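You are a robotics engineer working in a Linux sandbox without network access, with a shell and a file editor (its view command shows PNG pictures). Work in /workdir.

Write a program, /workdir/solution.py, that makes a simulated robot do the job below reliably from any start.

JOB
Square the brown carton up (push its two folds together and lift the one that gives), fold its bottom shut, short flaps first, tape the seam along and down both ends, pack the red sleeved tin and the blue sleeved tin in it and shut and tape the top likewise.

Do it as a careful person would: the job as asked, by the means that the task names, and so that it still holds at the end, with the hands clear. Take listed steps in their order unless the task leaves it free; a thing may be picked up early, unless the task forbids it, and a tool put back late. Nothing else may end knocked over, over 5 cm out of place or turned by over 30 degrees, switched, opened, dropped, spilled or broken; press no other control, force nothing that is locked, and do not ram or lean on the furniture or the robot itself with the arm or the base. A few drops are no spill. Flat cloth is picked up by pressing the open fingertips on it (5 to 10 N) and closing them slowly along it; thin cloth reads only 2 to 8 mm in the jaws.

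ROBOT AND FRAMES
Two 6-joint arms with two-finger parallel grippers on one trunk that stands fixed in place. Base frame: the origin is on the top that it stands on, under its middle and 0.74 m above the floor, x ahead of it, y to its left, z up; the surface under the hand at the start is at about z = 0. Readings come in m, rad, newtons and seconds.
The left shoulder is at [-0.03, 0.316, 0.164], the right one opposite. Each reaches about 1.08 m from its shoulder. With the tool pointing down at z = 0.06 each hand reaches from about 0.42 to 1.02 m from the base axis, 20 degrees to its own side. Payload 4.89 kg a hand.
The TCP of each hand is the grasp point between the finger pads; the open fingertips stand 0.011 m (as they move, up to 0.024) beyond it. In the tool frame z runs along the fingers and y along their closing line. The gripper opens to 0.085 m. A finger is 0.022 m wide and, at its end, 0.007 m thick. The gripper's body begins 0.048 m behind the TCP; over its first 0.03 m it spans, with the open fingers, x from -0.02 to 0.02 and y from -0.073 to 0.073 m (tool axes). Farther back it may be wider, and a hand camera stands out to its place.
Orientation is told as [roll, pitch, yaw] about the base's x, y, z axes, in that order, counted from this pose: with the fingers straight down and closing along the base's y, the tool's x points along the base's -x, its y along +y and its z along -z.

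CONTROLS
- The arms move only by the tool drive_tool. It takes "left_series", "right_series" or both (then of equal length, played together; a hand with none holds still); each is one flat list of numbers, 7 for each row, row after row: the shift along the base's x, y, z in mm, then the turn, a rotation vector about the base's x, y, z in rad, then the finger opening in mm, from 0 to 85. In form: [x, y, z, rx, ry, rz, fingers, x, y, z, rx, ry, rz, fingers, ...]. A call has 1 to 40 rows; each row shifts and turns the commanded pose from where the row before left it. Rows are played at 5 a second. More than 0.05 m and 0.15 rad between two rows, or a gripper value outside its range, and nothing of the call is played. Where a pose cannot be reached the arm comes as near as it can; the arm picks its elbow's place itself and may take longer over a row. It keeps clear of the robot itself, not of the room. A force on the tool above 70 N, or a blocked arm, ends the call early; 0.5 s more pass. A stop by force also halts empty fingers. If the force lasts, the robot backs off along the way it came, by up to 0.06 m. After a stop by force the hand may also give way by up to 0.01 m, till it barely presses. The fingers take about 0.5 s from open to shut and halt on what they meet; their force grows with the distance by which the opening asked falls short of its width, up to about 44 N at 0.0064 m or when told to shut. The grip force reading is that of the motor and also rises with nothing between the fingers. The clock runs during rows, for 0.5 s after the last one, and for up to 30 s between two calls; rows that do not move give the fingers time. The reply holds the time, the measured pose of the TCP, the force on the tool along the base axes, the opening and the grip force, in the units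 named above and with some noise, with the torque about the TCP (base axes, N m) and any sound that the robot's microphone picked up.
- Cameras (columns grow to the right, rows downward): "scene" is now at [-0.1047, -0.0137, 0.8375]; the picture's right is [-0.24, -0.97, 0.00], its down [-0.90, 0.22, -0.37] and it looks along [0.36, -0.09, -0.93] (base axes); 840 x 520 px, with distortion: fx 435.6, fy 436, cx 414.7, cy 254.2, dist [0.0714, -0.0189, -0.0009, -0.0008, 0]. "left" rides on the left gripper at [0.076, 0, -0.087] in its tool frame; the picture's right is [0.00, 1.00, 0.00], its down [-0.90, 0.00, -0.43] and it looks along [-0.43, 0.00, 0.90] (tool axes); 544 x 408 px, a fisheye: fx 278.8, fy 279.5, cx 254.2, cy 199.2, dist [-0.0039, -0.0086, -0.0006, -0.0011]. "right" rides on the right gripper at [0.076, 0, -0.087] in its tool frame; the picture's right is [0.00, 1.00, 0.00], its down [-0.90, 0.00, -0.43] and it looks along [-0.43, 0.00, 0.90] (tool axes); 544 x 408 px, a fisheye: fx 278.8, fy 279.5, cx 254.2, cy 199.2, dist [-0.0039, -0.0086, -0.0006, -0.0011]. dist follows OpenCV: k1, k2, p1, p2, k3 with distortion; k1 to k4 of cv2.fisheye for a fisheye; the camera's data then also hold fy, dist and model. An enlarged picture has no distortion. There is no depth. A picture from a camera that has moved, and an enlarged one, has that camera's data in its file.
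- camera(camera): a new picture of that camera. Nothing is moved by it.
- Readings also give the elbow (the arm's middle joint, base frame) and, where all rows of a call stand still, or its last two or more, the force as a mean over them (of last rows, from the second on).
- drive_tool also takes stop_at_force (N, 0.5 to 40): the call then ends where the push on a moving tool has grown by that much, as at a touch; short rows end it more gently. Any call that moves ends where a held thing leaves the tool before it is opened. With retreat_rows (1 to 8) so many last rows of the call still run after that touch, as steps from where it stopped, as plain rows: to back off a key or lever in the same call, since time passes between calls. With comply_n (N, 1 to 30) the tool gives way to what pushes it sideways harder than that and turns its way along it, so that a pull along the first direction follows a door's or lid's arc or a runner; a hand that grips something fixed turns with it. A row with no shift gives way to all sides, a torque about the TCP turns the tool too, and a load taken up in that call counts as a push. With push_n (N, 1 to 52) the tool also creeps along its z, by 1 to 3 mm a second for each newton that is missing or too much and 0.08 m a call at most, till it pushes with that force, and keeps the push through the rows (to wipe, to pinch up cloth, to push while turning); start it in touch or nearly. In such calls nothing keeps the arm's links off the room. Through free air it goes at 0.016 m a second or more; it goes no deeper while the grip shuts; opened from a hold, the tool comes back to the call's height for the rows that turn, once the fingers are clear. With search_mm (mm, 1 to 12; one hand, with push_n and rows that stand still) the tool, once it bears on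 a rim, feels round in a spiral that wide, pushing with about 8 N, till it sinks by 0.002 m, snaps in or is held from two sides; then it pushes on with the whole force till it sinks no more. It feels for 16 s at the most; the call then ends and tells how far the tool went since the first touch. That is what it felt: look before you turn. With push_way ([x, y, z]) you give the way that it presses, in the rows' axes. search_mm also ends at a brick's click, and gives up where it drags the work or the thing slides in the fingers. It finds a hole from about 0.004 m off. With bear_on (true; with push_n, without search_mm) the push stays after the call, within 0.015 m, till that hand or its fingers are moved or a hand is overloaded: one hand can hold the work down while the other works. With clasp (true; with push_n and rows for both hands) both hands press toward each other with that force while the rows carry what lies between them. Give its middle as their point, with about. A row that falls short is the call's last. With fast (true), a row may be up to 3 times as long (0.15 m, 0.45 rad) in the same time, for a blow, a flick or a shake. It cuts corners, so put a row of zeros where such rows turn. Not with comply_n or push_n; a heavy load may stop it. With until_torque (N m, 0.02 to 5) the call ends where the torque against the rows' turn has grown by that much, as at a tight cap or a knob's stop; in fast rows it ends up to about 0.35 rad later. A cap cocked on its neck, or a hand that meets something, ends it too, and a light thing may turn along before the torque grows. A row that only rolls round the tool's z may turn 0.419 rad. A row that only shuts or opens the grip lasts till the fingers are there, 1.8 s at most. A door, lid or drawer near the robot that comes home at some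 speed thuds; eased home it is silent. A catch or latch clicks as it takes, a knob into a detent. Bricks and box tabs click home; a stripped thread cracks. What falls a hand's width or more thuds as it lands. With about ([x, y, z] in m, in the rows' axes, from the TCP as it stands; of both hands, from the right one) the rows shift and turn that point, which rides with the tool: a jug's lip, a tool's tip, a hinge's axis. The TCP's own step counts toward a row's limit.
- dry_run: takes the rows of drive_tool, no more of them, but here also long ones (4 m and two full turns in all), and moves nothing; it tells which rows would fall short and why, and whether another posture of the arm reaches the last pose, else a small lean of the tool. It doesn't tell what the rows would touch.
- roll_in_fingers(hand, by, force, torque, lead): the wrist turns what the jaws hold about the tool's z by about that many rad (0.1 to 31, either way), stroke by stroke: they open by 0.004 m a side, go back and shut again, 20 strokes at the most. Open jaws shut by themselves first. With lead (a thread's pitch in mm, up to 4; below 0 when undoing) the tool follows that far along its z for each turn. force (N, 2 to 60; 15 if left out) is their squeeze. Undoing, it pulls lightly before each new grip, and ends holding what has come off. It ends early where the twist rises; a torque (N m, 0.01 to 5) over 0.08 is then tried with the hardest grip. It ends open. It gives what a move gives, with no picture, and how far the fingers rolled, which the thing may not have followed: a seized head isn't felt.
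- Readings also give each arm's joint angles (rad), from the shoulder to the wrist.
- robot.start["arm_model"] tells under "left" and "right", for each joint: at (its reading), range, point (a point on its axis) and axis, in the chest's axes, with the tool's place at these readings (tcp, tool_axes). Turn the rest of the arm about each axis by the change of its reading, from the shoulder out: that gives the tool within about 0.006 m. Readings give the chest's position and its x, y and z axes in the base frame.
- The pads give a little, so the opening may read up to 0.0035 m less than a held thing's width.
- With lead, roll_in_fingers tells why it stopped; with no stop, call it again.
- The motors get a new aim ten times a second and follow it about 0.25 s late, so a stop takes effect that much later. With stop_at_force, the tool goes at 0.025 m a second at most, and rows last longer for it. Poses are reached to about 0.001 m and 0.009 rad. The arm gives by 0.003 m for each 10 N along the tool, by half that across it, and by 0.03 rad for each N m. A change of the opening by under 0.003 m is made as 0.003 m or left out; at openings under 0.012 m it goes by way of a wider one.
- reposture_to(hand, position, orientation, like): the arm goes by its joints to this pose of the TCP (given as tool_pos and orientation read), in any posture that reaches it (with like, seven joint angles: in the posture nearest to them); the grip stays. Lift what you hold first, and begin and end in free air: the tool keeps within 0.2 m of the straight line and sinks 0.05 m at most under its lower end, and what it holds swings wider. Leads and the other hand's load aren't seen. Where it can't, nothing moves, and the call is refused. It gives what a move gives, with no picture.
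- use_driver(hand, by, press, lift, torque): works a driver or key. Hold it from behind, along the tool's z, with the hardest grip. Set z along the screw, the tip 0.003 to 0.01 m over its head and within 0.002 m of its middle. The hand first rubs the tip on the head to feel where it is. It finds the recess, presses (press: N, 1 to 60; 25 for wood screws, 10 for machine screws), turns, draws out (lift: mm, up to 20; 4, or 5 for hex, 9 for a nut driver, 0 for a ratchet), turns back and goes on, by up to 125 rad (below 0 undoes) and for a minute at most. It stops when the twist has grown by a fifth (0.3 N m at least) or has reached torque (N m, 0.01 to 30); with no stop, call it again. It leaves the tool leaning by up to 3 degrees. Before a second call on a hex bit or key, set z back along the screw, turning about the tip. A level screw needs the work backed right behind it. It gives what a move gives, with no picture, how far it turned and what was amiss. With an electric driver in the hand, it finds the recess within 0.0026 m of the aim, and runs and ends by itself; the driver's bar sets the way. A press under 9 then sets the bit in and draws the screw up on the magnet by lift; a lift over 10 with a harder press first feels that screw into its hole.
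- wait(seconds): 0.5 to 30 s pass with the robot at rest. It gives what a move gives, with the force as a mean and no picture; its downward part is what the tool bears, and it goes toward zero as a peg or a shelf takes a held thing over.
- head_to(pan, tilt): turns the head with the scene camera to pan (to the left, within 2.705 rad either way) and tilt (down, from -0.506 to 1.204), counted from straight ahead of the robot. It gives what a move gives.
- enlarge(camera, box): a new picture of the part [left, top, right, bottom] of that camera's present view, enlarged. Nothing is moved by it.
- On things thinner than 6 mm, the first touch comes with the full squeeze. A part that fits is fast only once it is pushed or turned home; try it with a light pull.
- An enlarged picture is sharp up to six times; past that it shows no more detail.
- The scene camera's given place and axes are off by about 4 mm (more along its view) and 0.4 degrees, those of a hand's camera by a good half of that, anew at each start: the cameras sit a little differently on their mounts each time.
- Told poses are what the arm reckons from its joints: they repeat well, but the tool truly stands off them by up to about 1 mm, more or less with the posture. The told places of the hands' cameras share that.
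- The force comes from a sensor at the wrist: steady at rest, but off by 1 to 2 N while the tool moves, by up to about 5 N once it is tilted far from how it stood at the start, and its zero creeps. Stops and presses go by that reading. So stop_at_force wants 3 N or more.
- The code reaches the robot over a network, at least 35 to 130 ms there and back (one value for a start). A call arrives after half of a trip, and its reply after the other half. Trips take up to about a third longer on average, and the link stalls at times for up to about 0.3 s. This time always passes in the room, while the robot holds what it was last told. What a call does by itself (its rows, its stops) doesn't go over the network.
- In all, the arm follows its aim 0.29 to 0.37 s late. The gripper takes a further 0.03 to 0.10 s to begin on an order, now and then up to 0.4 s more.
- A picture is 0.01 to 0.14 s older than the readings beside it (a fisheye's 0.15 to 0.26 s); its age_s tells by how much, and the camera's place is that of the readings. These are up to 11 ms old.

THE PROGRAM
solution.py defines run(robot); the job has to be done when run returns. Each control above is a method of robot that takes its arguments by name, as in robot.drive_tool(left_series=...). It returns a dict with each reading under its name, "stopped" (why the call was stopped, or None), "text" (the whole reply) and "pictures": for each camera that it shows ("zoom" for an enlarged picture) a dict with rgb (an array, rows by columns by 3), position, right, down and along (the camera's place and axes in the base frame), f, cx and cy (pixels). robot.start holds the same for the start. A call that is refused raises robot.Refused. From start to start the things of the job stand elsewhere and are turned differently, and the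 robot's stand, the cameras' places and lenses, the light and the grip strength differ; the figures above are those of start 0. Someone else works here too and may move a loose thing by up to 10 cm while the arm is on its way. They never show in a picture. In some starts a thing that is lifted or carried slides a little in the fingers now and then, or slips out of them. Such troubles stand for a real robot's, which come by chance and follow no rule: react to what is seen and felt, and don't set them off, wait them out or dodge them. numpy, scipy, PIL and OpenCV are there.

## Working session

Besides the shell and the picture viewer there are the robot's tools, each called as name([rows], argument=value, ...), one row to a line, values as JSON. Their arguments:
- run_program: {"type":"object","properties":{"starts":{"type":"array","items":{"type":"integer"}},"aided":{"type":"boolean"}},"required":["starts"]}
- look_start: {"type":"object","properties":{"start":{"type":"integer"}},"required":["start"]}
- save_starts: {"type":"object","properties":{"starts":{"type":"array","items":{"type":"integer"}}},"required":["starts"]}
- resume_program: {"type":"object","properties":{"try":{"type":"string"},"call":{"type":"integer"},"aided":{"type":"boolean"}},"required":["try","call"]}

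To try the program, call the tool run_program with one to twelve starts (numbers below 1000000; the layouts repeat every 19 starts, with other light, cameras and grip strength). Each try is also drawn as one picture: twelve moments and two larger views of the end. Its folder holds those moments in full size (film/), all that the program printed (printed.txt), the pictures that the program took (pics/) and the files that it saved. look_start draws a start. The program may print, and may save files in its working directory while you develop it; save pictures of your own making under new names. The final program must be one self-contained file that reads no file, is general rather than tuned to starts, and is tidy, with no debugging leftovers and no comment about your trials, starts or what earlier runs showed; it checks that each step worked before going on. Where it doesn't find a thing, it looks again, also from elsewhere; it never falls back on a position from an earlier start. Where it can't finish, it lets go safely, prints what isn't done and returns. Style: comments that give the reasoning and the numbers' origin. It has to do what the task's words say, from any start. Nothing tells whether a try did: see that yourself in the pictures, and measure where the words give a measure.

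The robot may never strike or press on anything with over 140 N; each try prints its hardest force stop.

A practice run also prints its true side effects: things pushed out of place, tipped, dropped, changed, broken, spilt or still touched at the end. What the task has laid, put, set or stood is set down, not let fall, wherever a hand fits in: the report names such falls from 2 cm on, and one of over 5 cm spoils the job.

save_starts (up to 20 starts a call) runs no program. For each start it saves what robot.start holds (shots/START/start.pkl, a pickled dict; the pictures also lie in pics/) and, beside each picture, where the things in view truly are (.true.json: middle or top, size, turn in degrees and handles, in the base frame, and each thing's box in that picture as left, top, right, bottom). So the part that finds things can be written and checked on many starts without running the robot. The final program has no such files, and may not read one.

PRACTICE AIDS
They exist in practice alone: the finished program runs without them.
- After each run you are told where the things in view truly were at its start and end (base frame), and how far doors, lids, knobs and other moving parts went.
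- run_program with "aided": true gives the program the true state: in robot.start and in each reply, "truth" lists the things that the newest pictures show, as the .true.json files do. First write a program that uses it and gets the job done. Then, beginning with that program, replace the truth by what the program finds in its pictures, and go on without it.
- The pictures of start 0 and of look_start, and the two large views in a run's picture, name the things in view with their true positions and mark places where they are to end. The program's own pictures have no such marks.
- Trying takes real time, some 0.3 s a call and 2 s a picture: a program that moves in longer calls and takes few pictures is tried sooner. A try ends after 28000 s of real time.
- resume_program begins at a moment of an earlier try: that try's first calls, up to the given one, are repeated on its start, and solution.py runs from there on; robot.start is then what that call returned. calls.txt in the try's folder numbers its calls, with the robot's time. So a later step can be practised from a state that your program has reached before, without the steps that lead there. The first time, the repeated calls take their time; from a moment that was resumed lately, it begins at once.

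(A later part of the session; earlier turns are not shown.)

View /workdir/v/a.png

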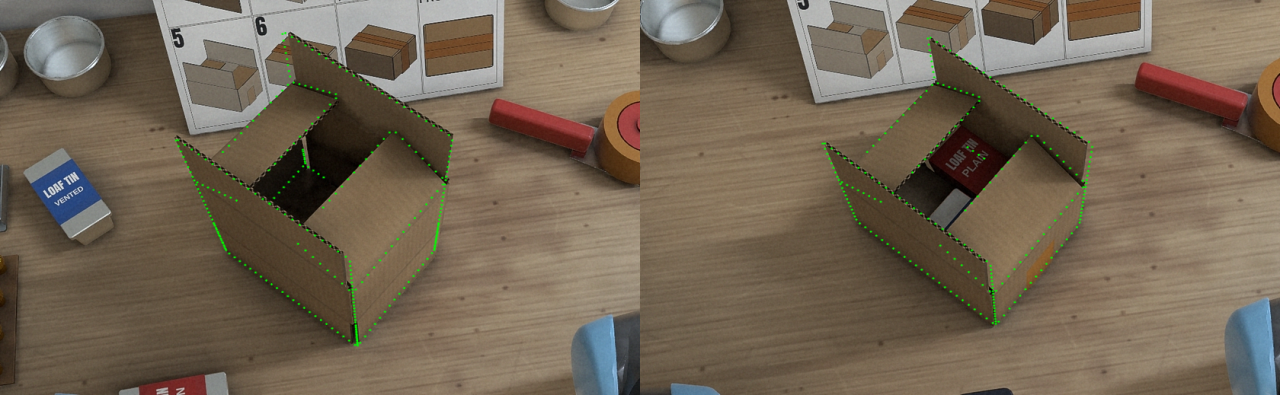

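```bash
cd /workdir; cat > /tmp/e2.py <<'EOF'
exec(open('/tmp/ed1.py').read())
sub('d_see.py',"""                return fit_box(picture, fit_shape(picture, fit_box(picture, box)[0]))[0], picture
""","""                # Card against card shows little, so it takes the close-up to tell which flaps are folded.
                box = best_fit(picture, [box.but(folded=folded) for folded in {shape.folded for shape in shapes}])[0]
                return fit_box(picture, fit_shape(picture, box))[0], picture
""")
cut('d_see.py','def find_box(','def best_shape(','''def best_fit(picture, shapes, *reach):
    return max((fit_box(picture, shape, *reach) for shape in shapes), key=lambda result: result[1])


def find_box(picture, shapes):
    """The best of the shapes that the box may have, and its score. Unless one shows plainly in place, 12 cm around are searched."""
    near = best_fit(picture, shapes, (0.018, 7))
    far = near if near[1] > BOX_PLAIN else best_fit(picture, shapes, (0.12, 35))
    return far if far[1] > near[1] + 0.05 else near


''')
cut('d_see.py','        pads = pose(arm.tool[:3, 3]','        return inverse(gun) @ arm.tool','''        picture, pads = self.hand_picture(arm), pose(arm.tool[:3, 3], axes(arm.tool[:3, 1], arm.tool[:3, 0]))
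        near, far = (OUTLINES["gun"].refine(picture, arm.tool @ inverse(grip), 0.003, reach, pads) for reach in ((0.003, 4), (0.024, 16)))
        gun, score = far if far[1] > near[1] + 0.04 else near
        if score < FOUND:
            raise Trouble("the gun does not show in the fingers")
''')
sub('e_job.py',"""        self.held["left"] = "gun", grip, spot
""","""        self.held["left"] = "gun", grip, spot
        if not is_near(grip, TAPING_GRIP, 0.012, 6):
            raise Trouble("the gun has slid in the fingers")
""")
# the arms' margin
sub('b_arm.py',"""# The head's post, its foot""","""PADDING = np.where(BALL_PART < LINKS, 0.018, 0.0025)   # against the other arm; the grippers may come nearer
# The head's post, its foot""")
sub('b_arm.py',"""class Move:
""","""def room_between(balls, others):
    \"\"\"For each set of one arm's balls, its room from the other arm's. Balls beyond the arm's own are its load.\"\"\"
    return ball_distance(*(part + np.pad(PADDING, (0, part.shape[-2] - len(PADDING)), "edge")[:, None] * [0, 0, 0, 1] for part in (balls, others)))


class Move:
""")
sub('b_arm.py',"ball_distance(balls[room > 0], beside) - 0.005)","room_between(balls[room > 0], beside))")
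sub('b_arm.py',"ball_distance(np.array([move.balls for move in rights]), left_moves[k].balls) - 0.005)","room_between(np.array([move.balls for move in rights]), left_moves[k].balls))")
sub('b_arm.py',"ball_distance(balls, other) - 0.01,","room_between(balls, other),")
sub('b_arm.py',"""                poses = self.way_to(arm, FOLDED_BACK, arm.opening)
""","""                # The hand is rolled so that its load hangs lowest, where the weight does not twist it in the fingers.
                goals = FOLDED_BACK + sweep(-2.8, 2.8, 0.2)[:, None] * np.eye(6)[5] if len(arm.load) else FOLDED_BACK[None]
                poses = self.way_to(arm, goals[apply(arm.shape(goals)[0], arm.load[:, :3])[..., 2].sum(-1).argmin()], arm.opening)
""")
sub('b_arm.py',"""        self.drive(paths, 0.015)
""","""        with suppress(Trouble):   # what counts is that the way on is found from wherever they get to
            self.drive(paths, 0.015)
""")
cut('e_job.py','''            try:
                action()''','def run(robot)','''            self.attempt(action)

    def attempt(self, action):
        """Act and look at the outcome. After a mishap in either, let go and look again."""
        for _ in range(TRIES):
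            try:
                action()
                return self.look_around()
            except (Trouble, self.cell.robot.Refused) as trouble:
                print(f"Letting go and looking again: {trouble}.")
                action = self.let_go
        raise Trouble("the mishaps do not end")


''')
sub('e_job.py',"""        cell, box, goal = self.cell, self.box, self.taping_site
        try:""","""        cell, box, goal = self.cell, self.box, self.taping_site
        if box.upper_end in box.flat_ends:   # no flap stands up to take it by
            return self.clasp(self.plan.rolling(box, Y, 0, goal))
        try:""")
cut('e_job.py','''        cell, box = self.cell, self.box
        is_away''','''        cell.begin(*pair)
        self.check_in_place()
        cell.play(pair, 1, 2, 0.02, settle=True)''','''        is_away = (np.abs(shift_to(self.box, axis, start)) > [0.012, 0.012, 5]).any()
        ways = [(sense, end), (0, start)][:1 + is_away]
        self.clasp(self.plan.best(ways, lambda way: self.plan.rolling(self.box, axis, *way), "to clasp the box")[1])

    def clasp(self, pair):
        """Take the box between both hands and carry it through their moves."""
        cell, box = self.cell, self.box
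''')
sub('e_job.py','"""Clasp the box and roll it a quarter turn, on','"""Roll the box a quarter turn, on')
sub('e_job.py',"self.set_box(Box(pair[0].way, box.shut), box)","self.set_box(box.but(frame=pair[0].way), box)")
sub('e_job.py',"TRIES = 4 ","TRIES = 5 ")
EOF
python /tmp/e2.py; sed -i "s/f.name in('roll','square')/f.name in('clasp','square')/" dev/kmock.py; sed -i "s/'run','<module>','_tinit','accomplish','w'/'run','<module>','_tinit','accomplish','attempt','w'/; s/'f','drive','play','run','<lambda>','w','<module>'/'f','drive','play','run','<lambda>','w','<module>','accomplish','attempt','_press'/" dev/spy.py
python - <<'EOF'
s=open('/workdir/dev/xlib.py').read()
s=s.replace("D=segd(A,B,C,E)-r[:,None]-s-0.005;","pad=np.where(np.arange(len(r))<8,0.019,0.0025); D=segd(A,B,C,E)-(r+pad)[:,None]-s-pad;")
open('/workdir/dev/xlib.py','w').write(s)
EOF
grep -n "^NAMES" dev/xlib.py; time W=330 dev/kall.sh
```

```text
168:NAMES=['base','shoulder','upper','elbow','fore','w1','w2','w3','links','fingers','camera','block']
0  OK sim 837 cpu 32  W[0.32,-0.02,55.0] S[0.28,-0.14,-83.0,0] T[0.33,-0.04,25.0]+1 gun[0.18,-0.2,135.0] 12s ['gunway24', 'gunway32']  
1  OK sim 750 cpu 10  W[0.29,-0.0,45.0] S[0.3,0.14,-100.0,0.08] T[0.29,-0.0,45.0]+1 gun[0.38,-0.38,-120.0] 4s   
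3  OK sim 782 cpu 18  W[0.29,-0.0,45.0] S[0.29,-0.04,-76.0,0] T[0.29,-0.0,45.0]+1 gun[0.24,-0.24,165.0] 9s ['gunway24']  
4  OK sim 812 cpu 18  W[0.34,-0.07,45.0] S[0.26,-0.18,-76.0,0] T[0.28,-0.08,25.0]+1 gun[0.24,-0.32,180.0] 8s ['gunway24', 'gunway16']  
5  FAIL plan: Trouble('no room to turn the box over') [('choose_sites', 1378), ('turning_site', 967), ('best', 878)] sim 7 cpu 32    
6  FAIL square the carton: AttributeError("'Rob' object has no attribute 'Refused'") [('accomplish', 1674), ('attempt', 1682)] sim 53 cpu 31  W[0.3,-0.13,55.0] S[0.28,-0.22,-83.0,0] T[0.31,-0.12,25.0]+1 gun[0.32,-0.48,-135.0] 26s   
7  OK sim 804 cpu 19  W[0.34,-0.07,45.0] S[0.33,-0.22,-100.0,-0.04] T[0.33,-0.12,25.0]+1 gun[0.24,-0.32,180.0] 10s ['gunway24']  
8  OK sim 799 cpu 18  W[0.34,-0.07,45.0] S[0.28,-0.18,-76.0,0] T[0.33,-0.12,25.0]+1 gun[0.24,-0.32,180.0] 9s ['gunway24']  
9  OK sim 759 cpu 21  W[0.29,-0.0,45.0] S[0.3,-0.02,-83.0,0] T[0.29,-0.0,45.0]+1 gun[0.18,-0.22,150.0] 10s ['gunway16', 'gunway32']  
10  OK sim 753 cpu 15  W[0.29,-0.0,45.0] S[0.3,0.08,-83.0,0.08] T[0.29,-0.0,45.0]+1 gun[0.38,-0.38,-120.0] 6s ['gunway16']  
11  OK sim 812 cpu 47  W[0.34,-0.07,45.0] S[0.29,-0.18,-76.0,0] T[0.33,-0.12,5.0]+1 gun[0.32,-0.34,-150.0] 13s ['gunway0']  
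12  OK sim 788 cpu 19  W[0.29,-0.0,45.0] S[0.28,-0.08,-76.0,0] T[0.29,-0.0,45.0]+1 gun[0.24,-0.24,165.0] 8s ['gunway24', 'gunway40']  
13  OK sim 849 cpu 59  W[0.32,-0.02,55.0] S[0.19,-0.06,-68.0,0.08] T[0.26,0.0,25.0]+1 gun[0.18,-0.2,150.0] 30s ['gunway0'] {'the box over': 4} [("fold the bottom's long flaps", ['fold_long_flaps', 'play'], (-0.012, 'fingers-Ofingers', 'left'))]
14  OK sim 846 cpu 50  W[0.32,-0.02,55.0] S[0.22,-0.06,-76.0,0.08] T[0.26,0.0,25.0]+1 gun[0.18,-0.2,150.0] 20s ['gunway0', 'gunway56'] {'the box over': 4} 
15  OK sim 789 cpu 20  W[0.29,-0.0,45.0] S[0.26,-0.08,-76.0,0] T[0.29,-0.0,45.0]+1 gun[0.24,-0.24,165.0] 9s ['gunway24']  
16  OK sim 774 cpu 18  W[0.29,-0.0,45.0] S[0.29,-0.04,-83.0,0] T[0.29,-0.0,45.0]+1 gun[0.24,-0.24,165.0] 9s ['gunway24']  
17  OK sim 780 cpu 17  W[0.29,-0.0,45.0] S[0.25,-0.06,-68.0,0] T[0.29,-0.0,45.0]+1 gun[0.24,-0.24,165.0] 8s ['gunway32', 'gunway24']  
18  OK sim 836 cpu 41  W[0.29,-0.0,45.0] S[0.22,-0.12,-76.0,-0.04] T[0.31,-0.04,25.0]+1 gun[0.18,-0.2,150.0] 11s ['gunway0']  
real	4m23.680s
user	7m52.541s
sys	0m14.784s
```

```bash
cd /workdir; sed -i 's/^class Rob:/class Rob:\n    class Refused(Exception): pass/' dev/kmock.py; cat > /tmp/m1.py <<'EOF'
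import sys; sys.path.insert(0,'dev')
from see import *
ims=[]
for k in map(int,sys.argv[1:]):
    places,bench,clutter=pickle.load(open('dev/surv/%d.pkl'%k,'rb'))
    xs=np.arange(0.62,-0.12,-0.002); ys=np.arange(0.45,-0.95,-0.002); P=np.stack(list(np.meshgrid(xs,ys,indexing='ij'))+[np.zeros((len(xs),len(ys)))+0.005],-1)
    im=np.full(P.shape[:2]+(3,),235,'u1'); im[S.map_value(clutter,P)<=0]=(150,150,150)
    for b in bench: im[S.block_distance(P,*b)<0.004]=(60,60,60)
    for b in S.MOUNTS: im[S.block_distance(P,*b)<0.002]=(80,120,200)
    for n,p in places.items():
        for b in S.blocks_of(n,p): im[S.block_distance(P,*b)<0.003]={'gun':(220,120,40),'carton':(170,130,80),'red tin':(200,0,0),'blue tin':(0,0,200)}[n]
    for x in np.arange(0,0.61,0.1): im[int(round((0.62-x)/0.002))]//=2
    for y in np.arange(-0.9,0.41,0.1): im[:,int(round((0.45-y)/0.002))]//=2
    cv2.putText(im,str(k),(10,30),0,1,(255,0,0),2); ims.append(im)
sheet(ims,2,700)
EOF
python /tmp/m1.py 2 5 6 13; cat /tmp/k1.py
```

```text
import sys; sys.path.insert(0,'/workdir/dev')
from see import *
import kmock
from itertools import product
X,Y,Z=np.eye(3)
def cell_for(k):
    rob=kmock.Rob(k); c=S.Cell(rob); places,bench,c.clutter=pickle.load(open('/workdir/dev/surv/%d.pkl'%k,'rb')); c.blocks['bench']=bench; return c,places
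if __name__=='__main__':
  for k,site in((16,(0.28,0,45)),(0,(0.26,-0.05,45)),(6,(0.26,-0.14,45)),(4,(0.28,-0.09,45))):
    c,places=cell_for(k); P=S.Planner(c)
    for up in(0,1):
        box=S.Box(S.on_table(*site)@S.pose(0*Z,S.turn(X,180))) if not up else S.Box(S.on_table(*site),(-1,))
        ground,top=box.ground(),box.top()
        for arm in c.arms:
          for side,end in product((1,-1),(1,-1)):
            hinge=ground@S.pose([0,side*0.075,top-0.004]); o=''
            for lean,cam in product((45,55,70),(1,-1)):
                grip=S.pose([end*0.088,side*0.002,0.05],S.leaning(end*X,lean,cam*X))
                poses=[hinge@S.pose(0*Z,S.turn(X,side*a))@grip for a in S.sweep(0,42,7)]
                m=S.Move([S.drawn_back(poses[0],0.06),*poses])
                holds=[ground@S.touching(np.array([0,-side*0.03,top-0.004]),S.leaning(-side*Y,l,cm*Y),S.OPEN,-Z) for l,cm in product((0,5),(-1,1))]
                holds=[S.Move([S.raised(h,0.11),h]) for h in holds]
                with P.supposing(box=box.body(*[([0,s*0.075,top],[0.1,0.004,0.075]) for s in(1,-1)])):
                    r=c.rate(arm,[m],0.03,work='box',beside=S.NO_LOAD)[0]
                    r2=c.rate(c.other(arm),holds,S.OPEN,work='box',beside=m.balls).max() if r>0 else -1
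                o+=' %d/%d:%s'%(lean,cam,'-' if min(r,r2)<=0 else '%.0f'%(min(r,r2)*1000))
            if ':-' in o and o.count(':-')==6: continue
            print(k,up,arm.side,'side',side,'end',end,o)
NAMES='base shoulder upper elbow fore w1 w2 w3 links fingers cam block'.split()
def why(c,arm,poses,opening,load=S.NO_LOAD,work=None):
    q,ok=arm.solve(np.array(poses)); out=[]
    if not ok.all(): return 'unreach%d'%np.argmin(ok)
    _,A,B=arm.shape(q,opening)
    own=3*(S.segment_distance(A[:,S.PAIR_A],B[:,S.PAIR_A],A[:,S.PAIR_B],B[:,S.PAIR_B])-S.RADII[S.PAIR_A]-S.RADII[S.PAIR_B]-S.PAIR_GAP)
    i,k=np.unravel_index(own.argmin(),own.shape); out.append((own.min(),'%s-%s@%d'%(NAMES[S.PAIR_A[k]],NAMES[S.PAIR_B[k]],i)))
    lim=np.minimum(q-S.JOINT_LOW,S.JOINT_HIGH-q)*0.2; i,k=np.unravel_index(lim.argmin(),lim.shape); out.append((lim.min(),'j%d@%d'%(k+1,i)))
    balls,_=arm.body(q,opening,load); part=np.concatenate([S.BALL_PART,np.full(len(load),S.FINGERS)])
    def add(r,n):
        r=np.where(part>1,r,9); i,k=np.unravel_index(r.argmin(),r.shape); out.append((r.min(),'%s-%s@%d'%(NAMES[part[k]] if k<len(S.BALL_PART) else 'load',n,i)))
    f=0.01*(part==S.FINGERS)
    add(c.room_at(balls,list(c.blocks))+f,'clutter'); add(np.where(f>0,9,balls[...,2]-balls[...,3]+0.01),'table')
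    add((S.segment_distance(balls[...,None,:3],balls[...,None,:3],S.POST_FROM,S.POST_TO)-S.POST_RADII).min(-1)-balls[...,3],'post')
    for n,bs in c.blocks.items():
        for b in bs:
            d=S.block_distance(balls[...,:3],*b)-balls[...,3]
            add(np.where((part==S.LINKS)|(part==S.FINGERS),9,d+0.01) if n==work else d+f,n)
    if np.abs(np.diff(q,axis=0)).max(initial=0)>2.5: out.append((-1,'jump'))
    return ' '.join('%s:%.0f'%(n,r*1000) for r,n in sorted(out)[:2])Traceback (most recent call last):
  File "/tmp/m1.py", line 5, in <module>
    places,bench,clutter=pickle.load(open('dev/surv/%d.pkl'%k,'rb'))
                                     ~~~~^^^^^^^^^^^^^^^^^^^^^^^^^^
FileNotFoundError: [Errno 2] No such file or directory: 'dev/surv/2.pkl'
```

View /workdir/v/a.png

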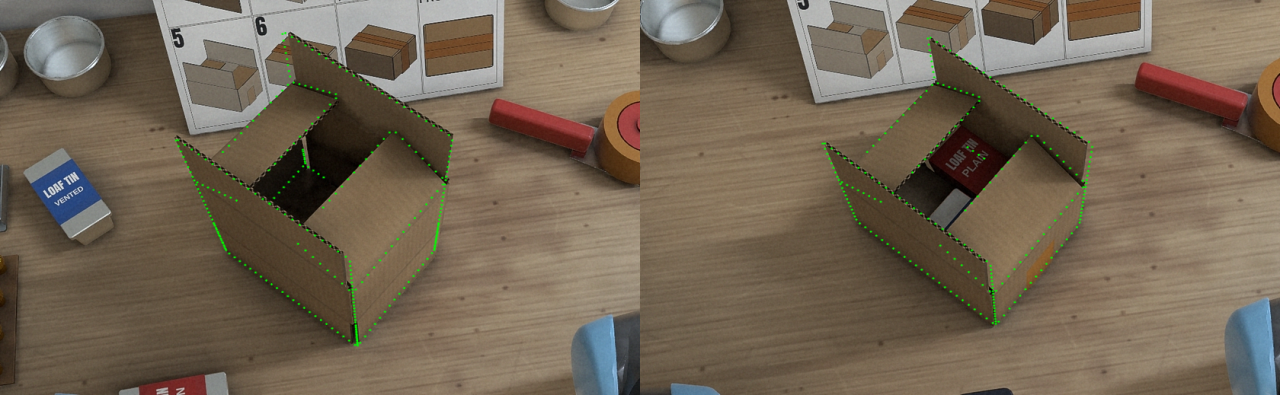

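```bash
cd /workdir; cat dev/surv.py; ls dev/surv; ls runs/035_start21 runs/035_start21/pics; python - <<'EOF'
import sys; sys.path.insert(0,'/workdir/dev')
import lay
for k in range(19):
    dy,dx,th,B=lay.layout(k); print(k,round(dy,3),round(dx,3),{n:[round(float(x),3) for x in (v[:2,3] if hasattr(v,'shape') and v.shape==(4,4) else v)][:3] for n,v in th.items()}, 'leaf',B['leaf'][0][:2,3].round(2))
EOF
```

```text
# run the real survey offline on saved pictures -> /workdir/dev/surv/K.pkl
import sys; sys.path.insert(0,'/workdir/dev')
from see import *
import os,kmock
os.makedirs('/workdir/dev/surv',exist_ok=True)
def survey(r):
    k=int(r.split('start')[-1])%19; rob=kmock.Rob(k); rob.step=''; D=xlib.loadpic(sorted(glob.glob(r+'/pics/00[56]_scene.png'))[0])
    rob.head_to=lambda **kw: None; rob.camera=lambda camera: {'pictures':{'scene':D}}
    job=S.Job(rob); job.survey(); return k,job
if __name__=='__main__':
  for r in sorted(glob.glob('/workdir/runs/035*'))+sorted(glob.glob('/workdir/runs/038*')):
    if int(r.split('start')[-1])%19==2 or (sys.argv[1:] and str(int(r.split('start')[-1])%19) not in sys.argv[1:]): continue
    t0=time.time(); k,job=survey(r); th=lay.layout(k)[2]; o=''
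    for n,tn,d in(('red tin','red sleeved tin',90),('blue tin','blue sleeved tin',90),('carton','brown carton',0),('gun','red tape gun',0)):
        e=S.table_place(job.places[n])-np.array(th[tn])-[0,0,d]; o+=' | %s (%.1f %.1f %.1f)'%(n,e[0]*1000,e[1]*1000,S.wrapped(e[2],180 if d else 360))
    print(k,'%.1fs'%(time.time()-t0),o,len(job.cell.blocks['bench']),flush=True)
    pickle.dump((job.places,job.cell.blocks['bench'],job.cell.clutter),open('/workdir/dev/surv/%d.pkl'%k,'wb'))
0.pkl
1.pkl
10.pkl
11.pkl
12.pkl
13.pkl
14.pkl
15.pkl
16.pkl
17.pkl
18.pkl
3.pkl
4.pkl
5.pkl
6.pkl
7.pkl
8.pkl
9.pkl
runs/035_start21:
calls.txt
film
film.png
pics
printed.txt
solution.py
truth.jsonl

runs/035_start21/pics:
000_left.json
000_left.png
000_right.json
000_right.png
000_scene.json
000_scene.png
006_scene.json
006_scene.png
007_zoom.json
007_zoom.png
008_zoom.json
008_zoom.png
0 0.05 -0.05 {'brown carton': [0.188, -0.232, -116.0], 'red sleeved tin': [0.139, 0.017, -73.0], 'blue sleeved tin': [0.326, 0.025, -56.0], 'leaflet': [0.551, -0.326, -90.0], 'red tape gun': [0.21, -0.597, -13.0], 'round pie tin': [0.565, 0.055, -90.0], 'thumb nut': [0.231, 0.145, -90.0], 'end handle': [0.375, 0.157, -90.0], 'tack pin': [0.274, 0.2, -90.0]} leaf [ 0.54 -0.33]
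1 0.3 0 {'brown carton': [0.305, 0.1, -83.0], 'red sleeved tin': [0.218, 0.287, -137.0], 'blue sleeved tin': [0.439, 0.297, -126.0], 'leaflet': [0.578, -0.007, -95.0], 'flat strap': [0.466, 0.75, -90.0], 'tack pin': [0.238, 0.495, -90.0], 'red tape gun': [0.229, -0.25, -18.0]} leaf [ 0.57 -0.01]
2 -0.4 0 {'red sleeved tin': [0.213, -0.409, -15.0], 'blue sleeved tin': [0.483, -0.457, -83.0], 'red tape gun': [0.268, -0.961, 17.0], 'flat strap': [0.418, 0.05, -90.0], 'round pie tin': [0.62, -0.27, -90.0], 'end handle': [0.425, -0.218, -90.0], 'brown carton': [0.16, -0.64, -44.0], 'leaflet': [0.59, -0.7, -90.0]} leaf [ 0.58 -0.7 ]
3 0.15 0 {'brown carton': [0.202, -0.074, -111.0], 'red sleeved tin': [0.172, 0.115, 73.0], 'blue sleeved tin': [0.394, 0.057, -152.0], 'leaflet': [0.596, -0.189, -88.0], 'round pie tin': [0.615, 0.155, -90.0], 'end handle': [0.425, 0.332, -90.0], 'tack pin': [0.324, 0.345, -90.0], 'thumb nut': [0.324, 0.245, -90.0], 'red tape gun': [0.3, -0.508, -11.0]} leaf [ 0.58 -0.19]
4 0 0 {'brown carton': [0.212, -0.233, -58.0], 'red sleeved tin': [0.155, -0.039, 139.0], 'blue sleeved tin': [0.411, -0.003, -76.0], 'round pie tin': [0.62, 0.13, -90.0], 'red tape gun': [0.258, -0.601, 30.0], 'end handle': [0.425, 0.182, -90.0], 'leaflet': [0.572, -0.31, -89.0], 'thumb nut': [0.281, 0.095, -90.0], 'tack pin': [0.281, 0.15, -90.0]} leaf [ 0.56 -0.31]
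5 0 0 {'brown carton': [0.309, -0.267, -92.0], 'red sleeved tin': [0.299, -0.048, 4.0], 'blue sleeved tin': [0.429, 0.0, -70.0], 'round pie tin': [0.62, -0.7, -90.0], 'leaflet': [0.532, -0.359, -91.0], 'end handle': [0.425, 0.107, -90.0], 'red tape gun': [0.229, -0.578, -5.0], 'thumb nut': [0.324, 0.095, -90.0]} leaf [ 0.52 -0.36]
6 -0.05 -0.05 {'red sleeved tin': [0.2, -0.065, 18.0], 'blue sleeved tin': [0.432, -0.045, 35.0], 'leaflet': [0.54, -0.413, -88.0], 'thumb nut': [0.188, 0.045, -90.0], 'end handle': [0.375, 0.132, -90.0], 'tack pin': [0.274, 0.145, -90.0], 'round pie tin': [0.57, -0.75, -90.0], 'red tape gun': [0.193, -0.611, 26.0], 'brown carton': [0.1, -0.24, -7.0]} leaf [ 0.53 -0.41]
7 0 0 {'brown carton': [0.333, -0.222, -128.0], 'red sleeved tin': [0.107, -0.09, -79.0], 'blue sleeved tin': [0.416, -0.023, -165.0], 'end handle': [0.425, 0.182, -90.0], 'round pie tin': [0.62, 0.13, -90.0], 'thumb nut': [0.281, 0.095, -90.0], 'leaflet': [0.586, -0.37, -91.0], 'tack pin': [0.324, 0.195, -90.0], 'red tape gun': [0.236, -0.634, 24.0]} leaf [ 0.57 -0.37]
8 0 0 {'brown carton': [0.235, -0.269, -87.0], 'red sleeved tin': [0.125, -0.041, -175.0], 'blue sleeved tin': [0.311, -0.031, 39.0], 'leaflet': [0.579, -0.368, -88.0], 'round pie tin': [0.62, 0.13, -90.0], 'end handle': [0.425, 0.182, -90.0], 'thumb nut': [0.281, 0.095, -90.0], 'tack pin': [0.324, 0.195, -90.0], 'red tape gun': [0.25, -0.62, 10.0]} leaf [ 0.57 -0.37]
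9 0.2 0 {'brown carton': [0.322, -0.069, -99.0], 'red sleeved tin': [0.17, 0.149, -48.0], 'blue sleeved tin': [0.371, 0.124, -124.0], 'leaflet': [0.587, -0.079, -91.0], 'round pie tin': [0.62, 0.33, -90.0], 'end handle': [0.425, 0.382, -90.0], 'thumb nut': [0.324, 0.295, -90.0], 'tack pin': [0.324, 0.395, -90.0], 'red tape gun': [0.33, -0.43, 15.0]} leaf [ 0.58 -0.08]
10 0.3 0 {'brown carton': [0.331, 0.018, -94.0], 'red sleeved tin': [0.183, 0.247, 105.0], 'blue sleeved tin': [0.397, 0.302, -60.0], 'leaflet': [0.584, -0.051, -88.0], 'tack pin': [0.281, 0.45, -90.0], 'end handle': [0.425, 0.407, -90.0], 'red tape gun': [0.27, -0.33, 0.0]} leaf [ 0.57 -0.05]
11 0 0 {'brown carton': [0.248, -0.287, -74.0], 'red sleeved tin': [0.227, -0.093, 29.0], 'blue sleeved tin': [0.403, -0.094, 72.0], 'round pie tin': [0.62, 0.13, -90.0], 'leaflet': [0.59, -0.362, -90.0], 'end handle': [0.425, 0.107, -90.0], 'thumb nut': [0.281, 0.095, -90.0], 'tack pin': [0.324, 0.15, -90.0], 'red tape gun': [0.207, -0.613, -4.0]} leaf [ 0.58 -0.36]
12 0.1 0 {'brown carton': [0.245, -0.103, -81.0], 'red sleeved tin': [0.197, 0.086, -26.0], 'blue sleeved tin': [0.449, 0.073, 61.0], 'round pie tin': [0.62, -0.6, -90.0], 'leaflet': [0.577, -0.241, -88.0], 'end handle': [0.425, 0.282, -90.0], 'thumb nut': [0.281, 0.195, -90.0], 'tack pin': [0.281, 0.295, -90.0], 'red tape gun': [0.25, -0.5, 0.0]} leaf [ 0.57 -0.24]
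13 0.05 -0.05 {'brown carton': [0.281, -0.216, -113.0], 'red sleeved tin': [0.181, 0.02, -172.0], 'blue sleeved tin': [0.428, 0.068, 66.0], 'leaflet': [0.522, -0.263, -98.0], 'round pie tin': [0.57, -0.65, -90.0], 'end handle': [0.375, 0.232, -90.0], 'red tape gun': [0.189, -0.587, -9.0]} leaf [ 0.51 -0.26]
14 0.05 -0.05 {'brown carton': [0.166, -0.209, -86.0], 'red sleeved tin': [0.147, 0.007, -118.0], 'blue sleeved tin': [0.435, 0.021, 115.0], 'round pie tin': [0.57, 0.18, -90.0], 'red tape gun': [0.216, -0.574, -10.0], 'leaflet': [0.519, -0.265, -87.0], 'end handle': [0.375, 0.157, -90.0], 'thumb nut': [0.274, 0.145, -90.0]} leaf [ 0.51 -0.27]
15 0.1 0 {'brown carton': [0.206, -0.139, -101.0], 'red sleeved tin': [0.305, 0.08, 13.0], 'blue sleeved tin': [0.449, 0.093, -72.0], 'leaflet': [0.585, -0.184, -91.0], 'round pie tin': [0.62, -0.6, -90.0], 'end handle': [0.425, 0.282, -90.0], 'tack pin': [0.324, 0.295, -90.0], 'thumb nut': [0.324, 0.195, -90.0], 'red tape gun': [0.25, -0.52, 0.0]} leaf [ 0.57 -0.18]
16 0.15 0 {'brown carton': [0.25, -0.112, -103.0], 'red sleeved tin': [0.162, 0.115, -26.0], 'blue sleeved tin': [0.388, 0.12, 171.0], 'round pie tin': [0.615, 0.155, -90.0], 'leaflet': [0.593, -0.146, -92.0], 'end handle': [0.425, 0.332, -90.0], 'tack pin': [0.238, 0.3, -90.0], 'thumb nut': [0.281, 0.245, -90.0], 'red tape gun': [0.25, -0.47, 0.0]} leaf [ 0.58 -0.15]
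17 0.1 0 {'brown carton': [0.158, -0.09, -81.0], 'red sleeved tin': [0.177, 0.09, 108.0], 'blue sleeved tin': [0.417, 0.069, -179.0], 'leaflet': [0.574, -0.271, -86.0], 'round pie tin': [0.62, -0.6, -90.0], 'end handle': [0.425, 0.282, -90.0], 'red tape gun': [0.284, -0.555, 15.0], 'thumb nut': [0.324, 0.195, -90.0], 'tack pin': [0.324, 0.295, -90.0]} leaf [ 0.56 -0.27]
18 0.1 0 {'brown carton': [0.204, -0.159, -62.0], 'red sleeved tin': [0.142, 0.051, -167.0], 'blue sleeved tin': [0.454, -0.025, -129.0], 'round pie tin': [0.62, 0.23, -90.0], 'leaflet': [0.525, -0.321, -92.0], 'end handle': [0.425, 0.282, -90.0], 'thumb nut': [0.281, 0.195, -90.0], 'red tape gun': [0.249, -0.548, 2.0], 'tack pin': [0.324, 0.25, -90.0]} leaf [ 0.51 -0.32]
```

```bash
cd /workdir; python /tmp/m1.py 5 6 13 4
```

```text
(no output)
```

View /workdir/v/a.png

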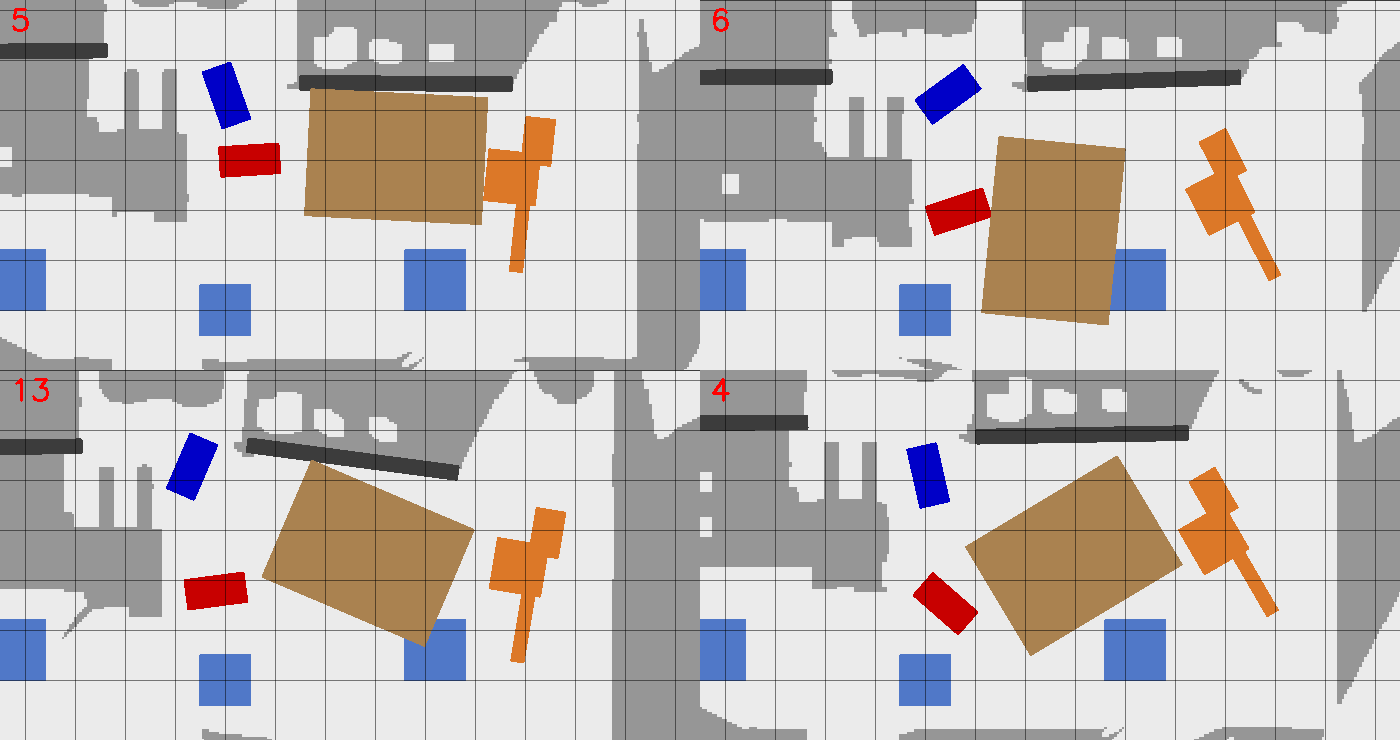

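```bash
cd /workdir; cat > /tmp/k2.py <<'EOF'
import sys; sys.path.insert(0,'/tmp'); from k1 import *
def tr(f):
    try: return '%2.0f'%(1000*S.least_room(*f()))
    except S.Trouble: return ' -'
for k in map(int,sys.argv[1:]):
    c,places=cell_for(k); P=S.Planner(c); c.blocks['gun']=S.blocks_of('gun',places['gun'])
    W,mv=P.taping_site(places['gun']); del c.blocks['gun']; print(k,'W',mm(W),'room %.0f'%(1000*S.least_room(*mv)),[round(m.room*1000) for m in mv])
    for axis,yaws in((Y,(25,5)),(X,(70,90,110))):
        print(' axis',axis,'in place: shift',tr(lambda:P.rolling(S.upside_down(W,(-1,)),axis,0,W)),'roll',[tr(lambda:P.rolling(S.upside_down(W,(-1,)),axis,s,W)) for s in(1,-1)])
        res=[]
        for x,y,yaw in product((0.24,0.28,0.32),(-0.2,-0.15,-0.1,-0.05,0),yaws):
            T=S.on_table(x,y,yaw)
            if P.floor_room([T],S.footprint(-0.11,0.11,0.08))[0]<0.015: continue
            for s in(1,-1):
                try:
                    a=P.rolling(S.upside_down(T,(-1,)),axis,s,T); b=P.rolling(S.Box(a[0].way,(-1,)),axis,s,T)
                    res.append((round(1000*S.least_room(*a,*b)),(x,y,yaw,s),tr(lambda:P.rolling(S.upside_down(W,(-1,)),axis,0,T)),tr(lambda:[P.steering(S.Box(b[0].way,(-1,)),W)])))
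                except S.Trouble: pass
        print('   ',len(res),sorted(res,reverse=True)[:5])
EOF
(OMP_NUM_THREADS=1 python /tmp/k2.py 5 13 > /tmp/o1 2>&1 & OMP_NUM_THREADS=1 python /tmp/k2.py 6 0 > /tmp/o2 2>&1; wait); cat /tmp/o1 /tmp/o2
```

```text
5 W (365 -74 55.0) room 12 [50, 20, 41, 24, 24, 30, 30, 23, 18, 42, 22, 50, 24, 24, 30, 30, 18, 18, 12, 12, 15]
 axis [0. 1. 0.] in place: shift 16 roll [' -', ' -']
    21 [(20, (0.28, -0.2, 25, -1), ' -', ' 5'), (20, (0.28, -0.2, 5, 1), ' -', ' -'), (19, (0.28, -0.15, 5, 1), ' -', ' -'), (19, (0.24, -0.15, 5, 1), ' -', '15'), (14, (0.28, -0.1, 5, 1), '10', '18')]
 axis [1. 0. 0.] in place: shift 16 roll [' -', ' -']
    18 [(17, (0.32, -0.15, 70, 1), '16', '16'), (17, (0.32, -0.2, 90, 1), '14', '15'), (17, (0.28, -0.2, 90, -1), '16', '18'), (14, (0.28, -0.15, 90, -1), '16', '18'), (14, (0.24, -0.15, 90, -1), '16', '18')]
13 W (320 -18 55.0) room 12 [43, 38, 44, 24, 24, 30, 30, 19, 19, 32, 28, 50, 24, 24, 30, 30, 19, 19, 12, 12, 20]
 axis [0. 1. 0.] in place: shift 20 roll [' -', ' -']
    27 [(24, (0.28, -0.15, 5, -1), '10', '10'), (24, (0.24, -0.15, 5, 1), '20', '20'), (22, (0.28, -0.15, 25, -1), '11', '11'), (19, (0.24, -0.1, 5, 1), '21', '21'), (18, (0.28, -0.1, 5, 1), '14', '14')]
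 axis [1. 0. 0.] in place: shift 21 roll [' -', ' -']
    24 [(22, (0.32, -0.15, 90, 1), '21', '21'), (17, (0.24, -0.15, 90, -1), '21', '21'), (14, (0.28, -0.15, 90, 1), '21', '21'), (14, (0.28, -0.15, 90, -1), '21', '21'), (13, (0.24, -0.1, 110, -1), '21', '21')]
6 W (305 -130 55.0) room 4 [42, 9, 41, 24, 24, 30, 30, 31, 18, 27, 5, 25, 9, 9, 30, 30, 31, 18, 12, 12, 4]
 axis [0. 1. 0.] in place: shift 24 roll [' -', ' -']
    12 [(14, (0.28, -0.15, 5, -1), '24', '30'), (14, (0.24, -0.15, 5, 1), '30', '30'), (10, (0.28, -0.2, 5, 1), '20', '25'), (9, (0.28, -0.15, 25, 1), '24', '30'), (9, (0.24, -0.15, 5, -1), '30', '30')]
 axis [1. 0. 0.] in place: shift 26 roll [' -', ' -']
    9 [(14, (0.28, -0.2, 90, -1), ' 9', '30'), (10, (0.24, -0.2, 110, -1), ' 9', '30'), (7, (0.32, -0.2, 90, 1), '19', '30'), (7, (0.28, -0.2, 110, 1), ' 9', '25'), (4, (0.32, -0.2, 70, 1), '10', '30')]
0 W (320 -18 55.0) room 12 [43, 38, 44, 24, 24, 30, 30, 20, 18, 37, 28, 50, 24, 24, 30, 30, 20, 18, 12, 12, 23]
 axis [0. 1. 0.] in place: shift 21 roll [' -', ' -']
    35 [(25, (0.28, -0.2, 5, 1), '21', '21'), (24, (0.28, -0.15, 5, -1), '21', '21'), (24, (0.24, -0.15, 5, 1), '17', '21'), (23, (0.28, -0.15, 5, 1), '21', '21'), (22, (0.28, -0.15, 25, -1), '21', '21')]
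 axis [1. 0. 0.] in place: shift 21 roll [' -', '11']
    32 [(24, (0.32, -0.15, 90, 1), '21', '21'), (22, (0.28, -0.15, 90, -1), '21', '21'), (22, (0.28, -0.2, 110, 1), '12', '21'), (22, (0.28, -0.2, 90, -1), '15', '21'), (20, (0.32, -0.2, 110, 1), ' 8', '21')]
```

```bash
cd /workdir; cat > /tmp/e3.py <<'EOF'
exec(open('/tmp/ed1.py').read())
cut('e_job.py','    def turning_site(','    def squaring_site(','''    def turning_site(self, site):
        """Where the box is to be turned over and which way round, and the moves from the taping site and back."""
        places = [on_table(*place) for place in product(sweep(0.21, 0.33, 0.03), sweep(-0.2, 0.04, 0.04), (25, 5))]
        places = sorted(np.array(places)[self.floor_room(places, footprint(-0.14, 0.14, OUTER[1])) > 0.015], key=lambda place: apart(place, site)[0])

        def moves_of(candidate):
            place, sense = candidate
            first = self.rolling(upside_down(place, (-1,)), Y, sense, place)
            second = self.rolling(Box(first[0].way, (-1,)), Y, sense, place)
            return [*first, *second, *self.rolling(upside_down(site, (-1,)), Y, 0, place), self.steering(Box(second[0].way, (-1,)), site)]

        return self.best(list(product([site, *places], (1, -1))), moves_of, "to turn the box over", 150)

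''')
cut('e_job.py',"            (self.turning_site, self.sense), turning","    @staticmethod\n    def will_do",'''            (self.turning_site, self.sense), turning = plan.turning_site(self.taping_site)
            (self.squaring_site, self.slide), squaring = plan.squaring_site(self.places["carton"], self.taping_site)
            # If it can, the gun stays on its spot between the two tapings. Else it goes back while the box is turned over.
            with suppress(Trouble):
                handing = plan.handing_over(self.taping_site, gun, swept(*taping[:-1], *turning))
                if handing.room > min(ENOUGH, taping[-1].room):
                    self.gun_stays, taping[-1] = True, handing
        self.gun_spot, self.reserved = taping[-1].way, swept(*taping, *turning, *squaring)

''')
sub('e_job.py',"        self.gun_spot = self.gun_home = self.reserved = None\n","        self.gun_spot = self.gun_home = self.reserved = None\n        self.gun_stays = False\n")
sub('e_job.py',"        ready = tins,","""        gun_back = (lambda: is_near(self.places["gun"], self.gun_home, 0.03, 18)), self.return_gun
        gun_aside = (lambda: self.gun_stays and gun[0]() or gun_back[0]()), self.return_gun
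        ready = tins,""")
sub('e_job.py','("turn the box over", tins, gun, (','("turn the box over", tins, gun_aside, (')
sub('e_job.py','''("put the tape gun back", (lambda: is_near(self.places["gun"], self.gun_home, 0.03, 18), self.return_gun))]''','''("put the tape gun back", gun_back)]''')
EOF
python /tmp/e3.py; sed -i "s/gun_spot reserved'/gun_spot gun_stays reserved'/; s/P(job.gun_spot),time/P(job.gun_spot)+[job.gun_stays],time/" dev/kmock.py;  time W=430 dev/kall.sh 5 6 13 14 0 4 11 18
```

```text
0  OK sim 837 cpu 35  W[0.32,-0.02,55.0] S[0.28,-0.14,-83.0,0] T[0.33,-0.04,25.0]+1 gun[0.18,-0.2,135.0,True] 15s ['gunway24', 'gunway32']  
4  OK sim 812 cpu 17  W[0.34,-0.07,45.0] S[0.26,-0.18,-76.0,0] T[0.28,-0.08,25.0]+1 gun[0.24,-0.32,180.0,True] 6s ['gunway24', 'gunway16']  
5  OK sim 904 cpu 68  W[0.36,-0.07,55.0] S[0.29,-0.18,-90.0,0] T[0.28,-0.08,25.0]+1 gun[0.18,-0.2,135.0,False] 24s ['gunway32', 'gunway48', 'gunway0']  
6  OK sim 903 cpu 81  W[0.3,-0.13,55.0] S[0.28,-0.22,-83.0,0] T[0.26,-0.16,5.0]+1 gun[0.32,-0.48,-135.0,False] 17s ['gunway0'] {'e the carton': 2, 'it bottom up': 2, 'e the bottom': 4, 'tape the top': 5} [('tape the bottom', ['tape', 'travel'], (-0.003, 'w2-Oupper', 'left'))]
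11  OK sim 812 cpu 43  W[0.34,-0.07,45.0] S[0.29,-0.18,-76.0,0] T[0.33,-0.12,5.0]+1 gun[0.32,-0.34,-150.0,True] 11s ['gunway0']  
13  OK sim 911 cpu 73  W[0.32,-0.02,55.0] S[0.19,-0.06,-68.0,0.08] T[0.26,-0.08,25.0]+1 gun[0.18,-0.2,135.0,False] 11s ['gunway0']  [("fold the bottom's long flaps", ['fold_long_flaps', 'play'], (-0.012, 'fingers-Ofingers', 'left'))]
14  OK sim 898 cpu 76  W[0.32,-0.02,55.0] S[0.22,-0.06,-76.0,0.08] T[0.23,-0.08,25.0]+1 gun[0.18,-0.2,135.0,False] 12s ['gunway0']  
18  OK sim 891 cpu 63  W[0.29,-0.0,45.0] S[0.22,-0.12,-76.0,-0.04] T[0.28,-0.04,25.0]+1 gun[0.18,-0.2,150.0,False] 8s ['gunway0']  
real	4m0.536s
user	7m30.396s
sys	0m5.438s
```

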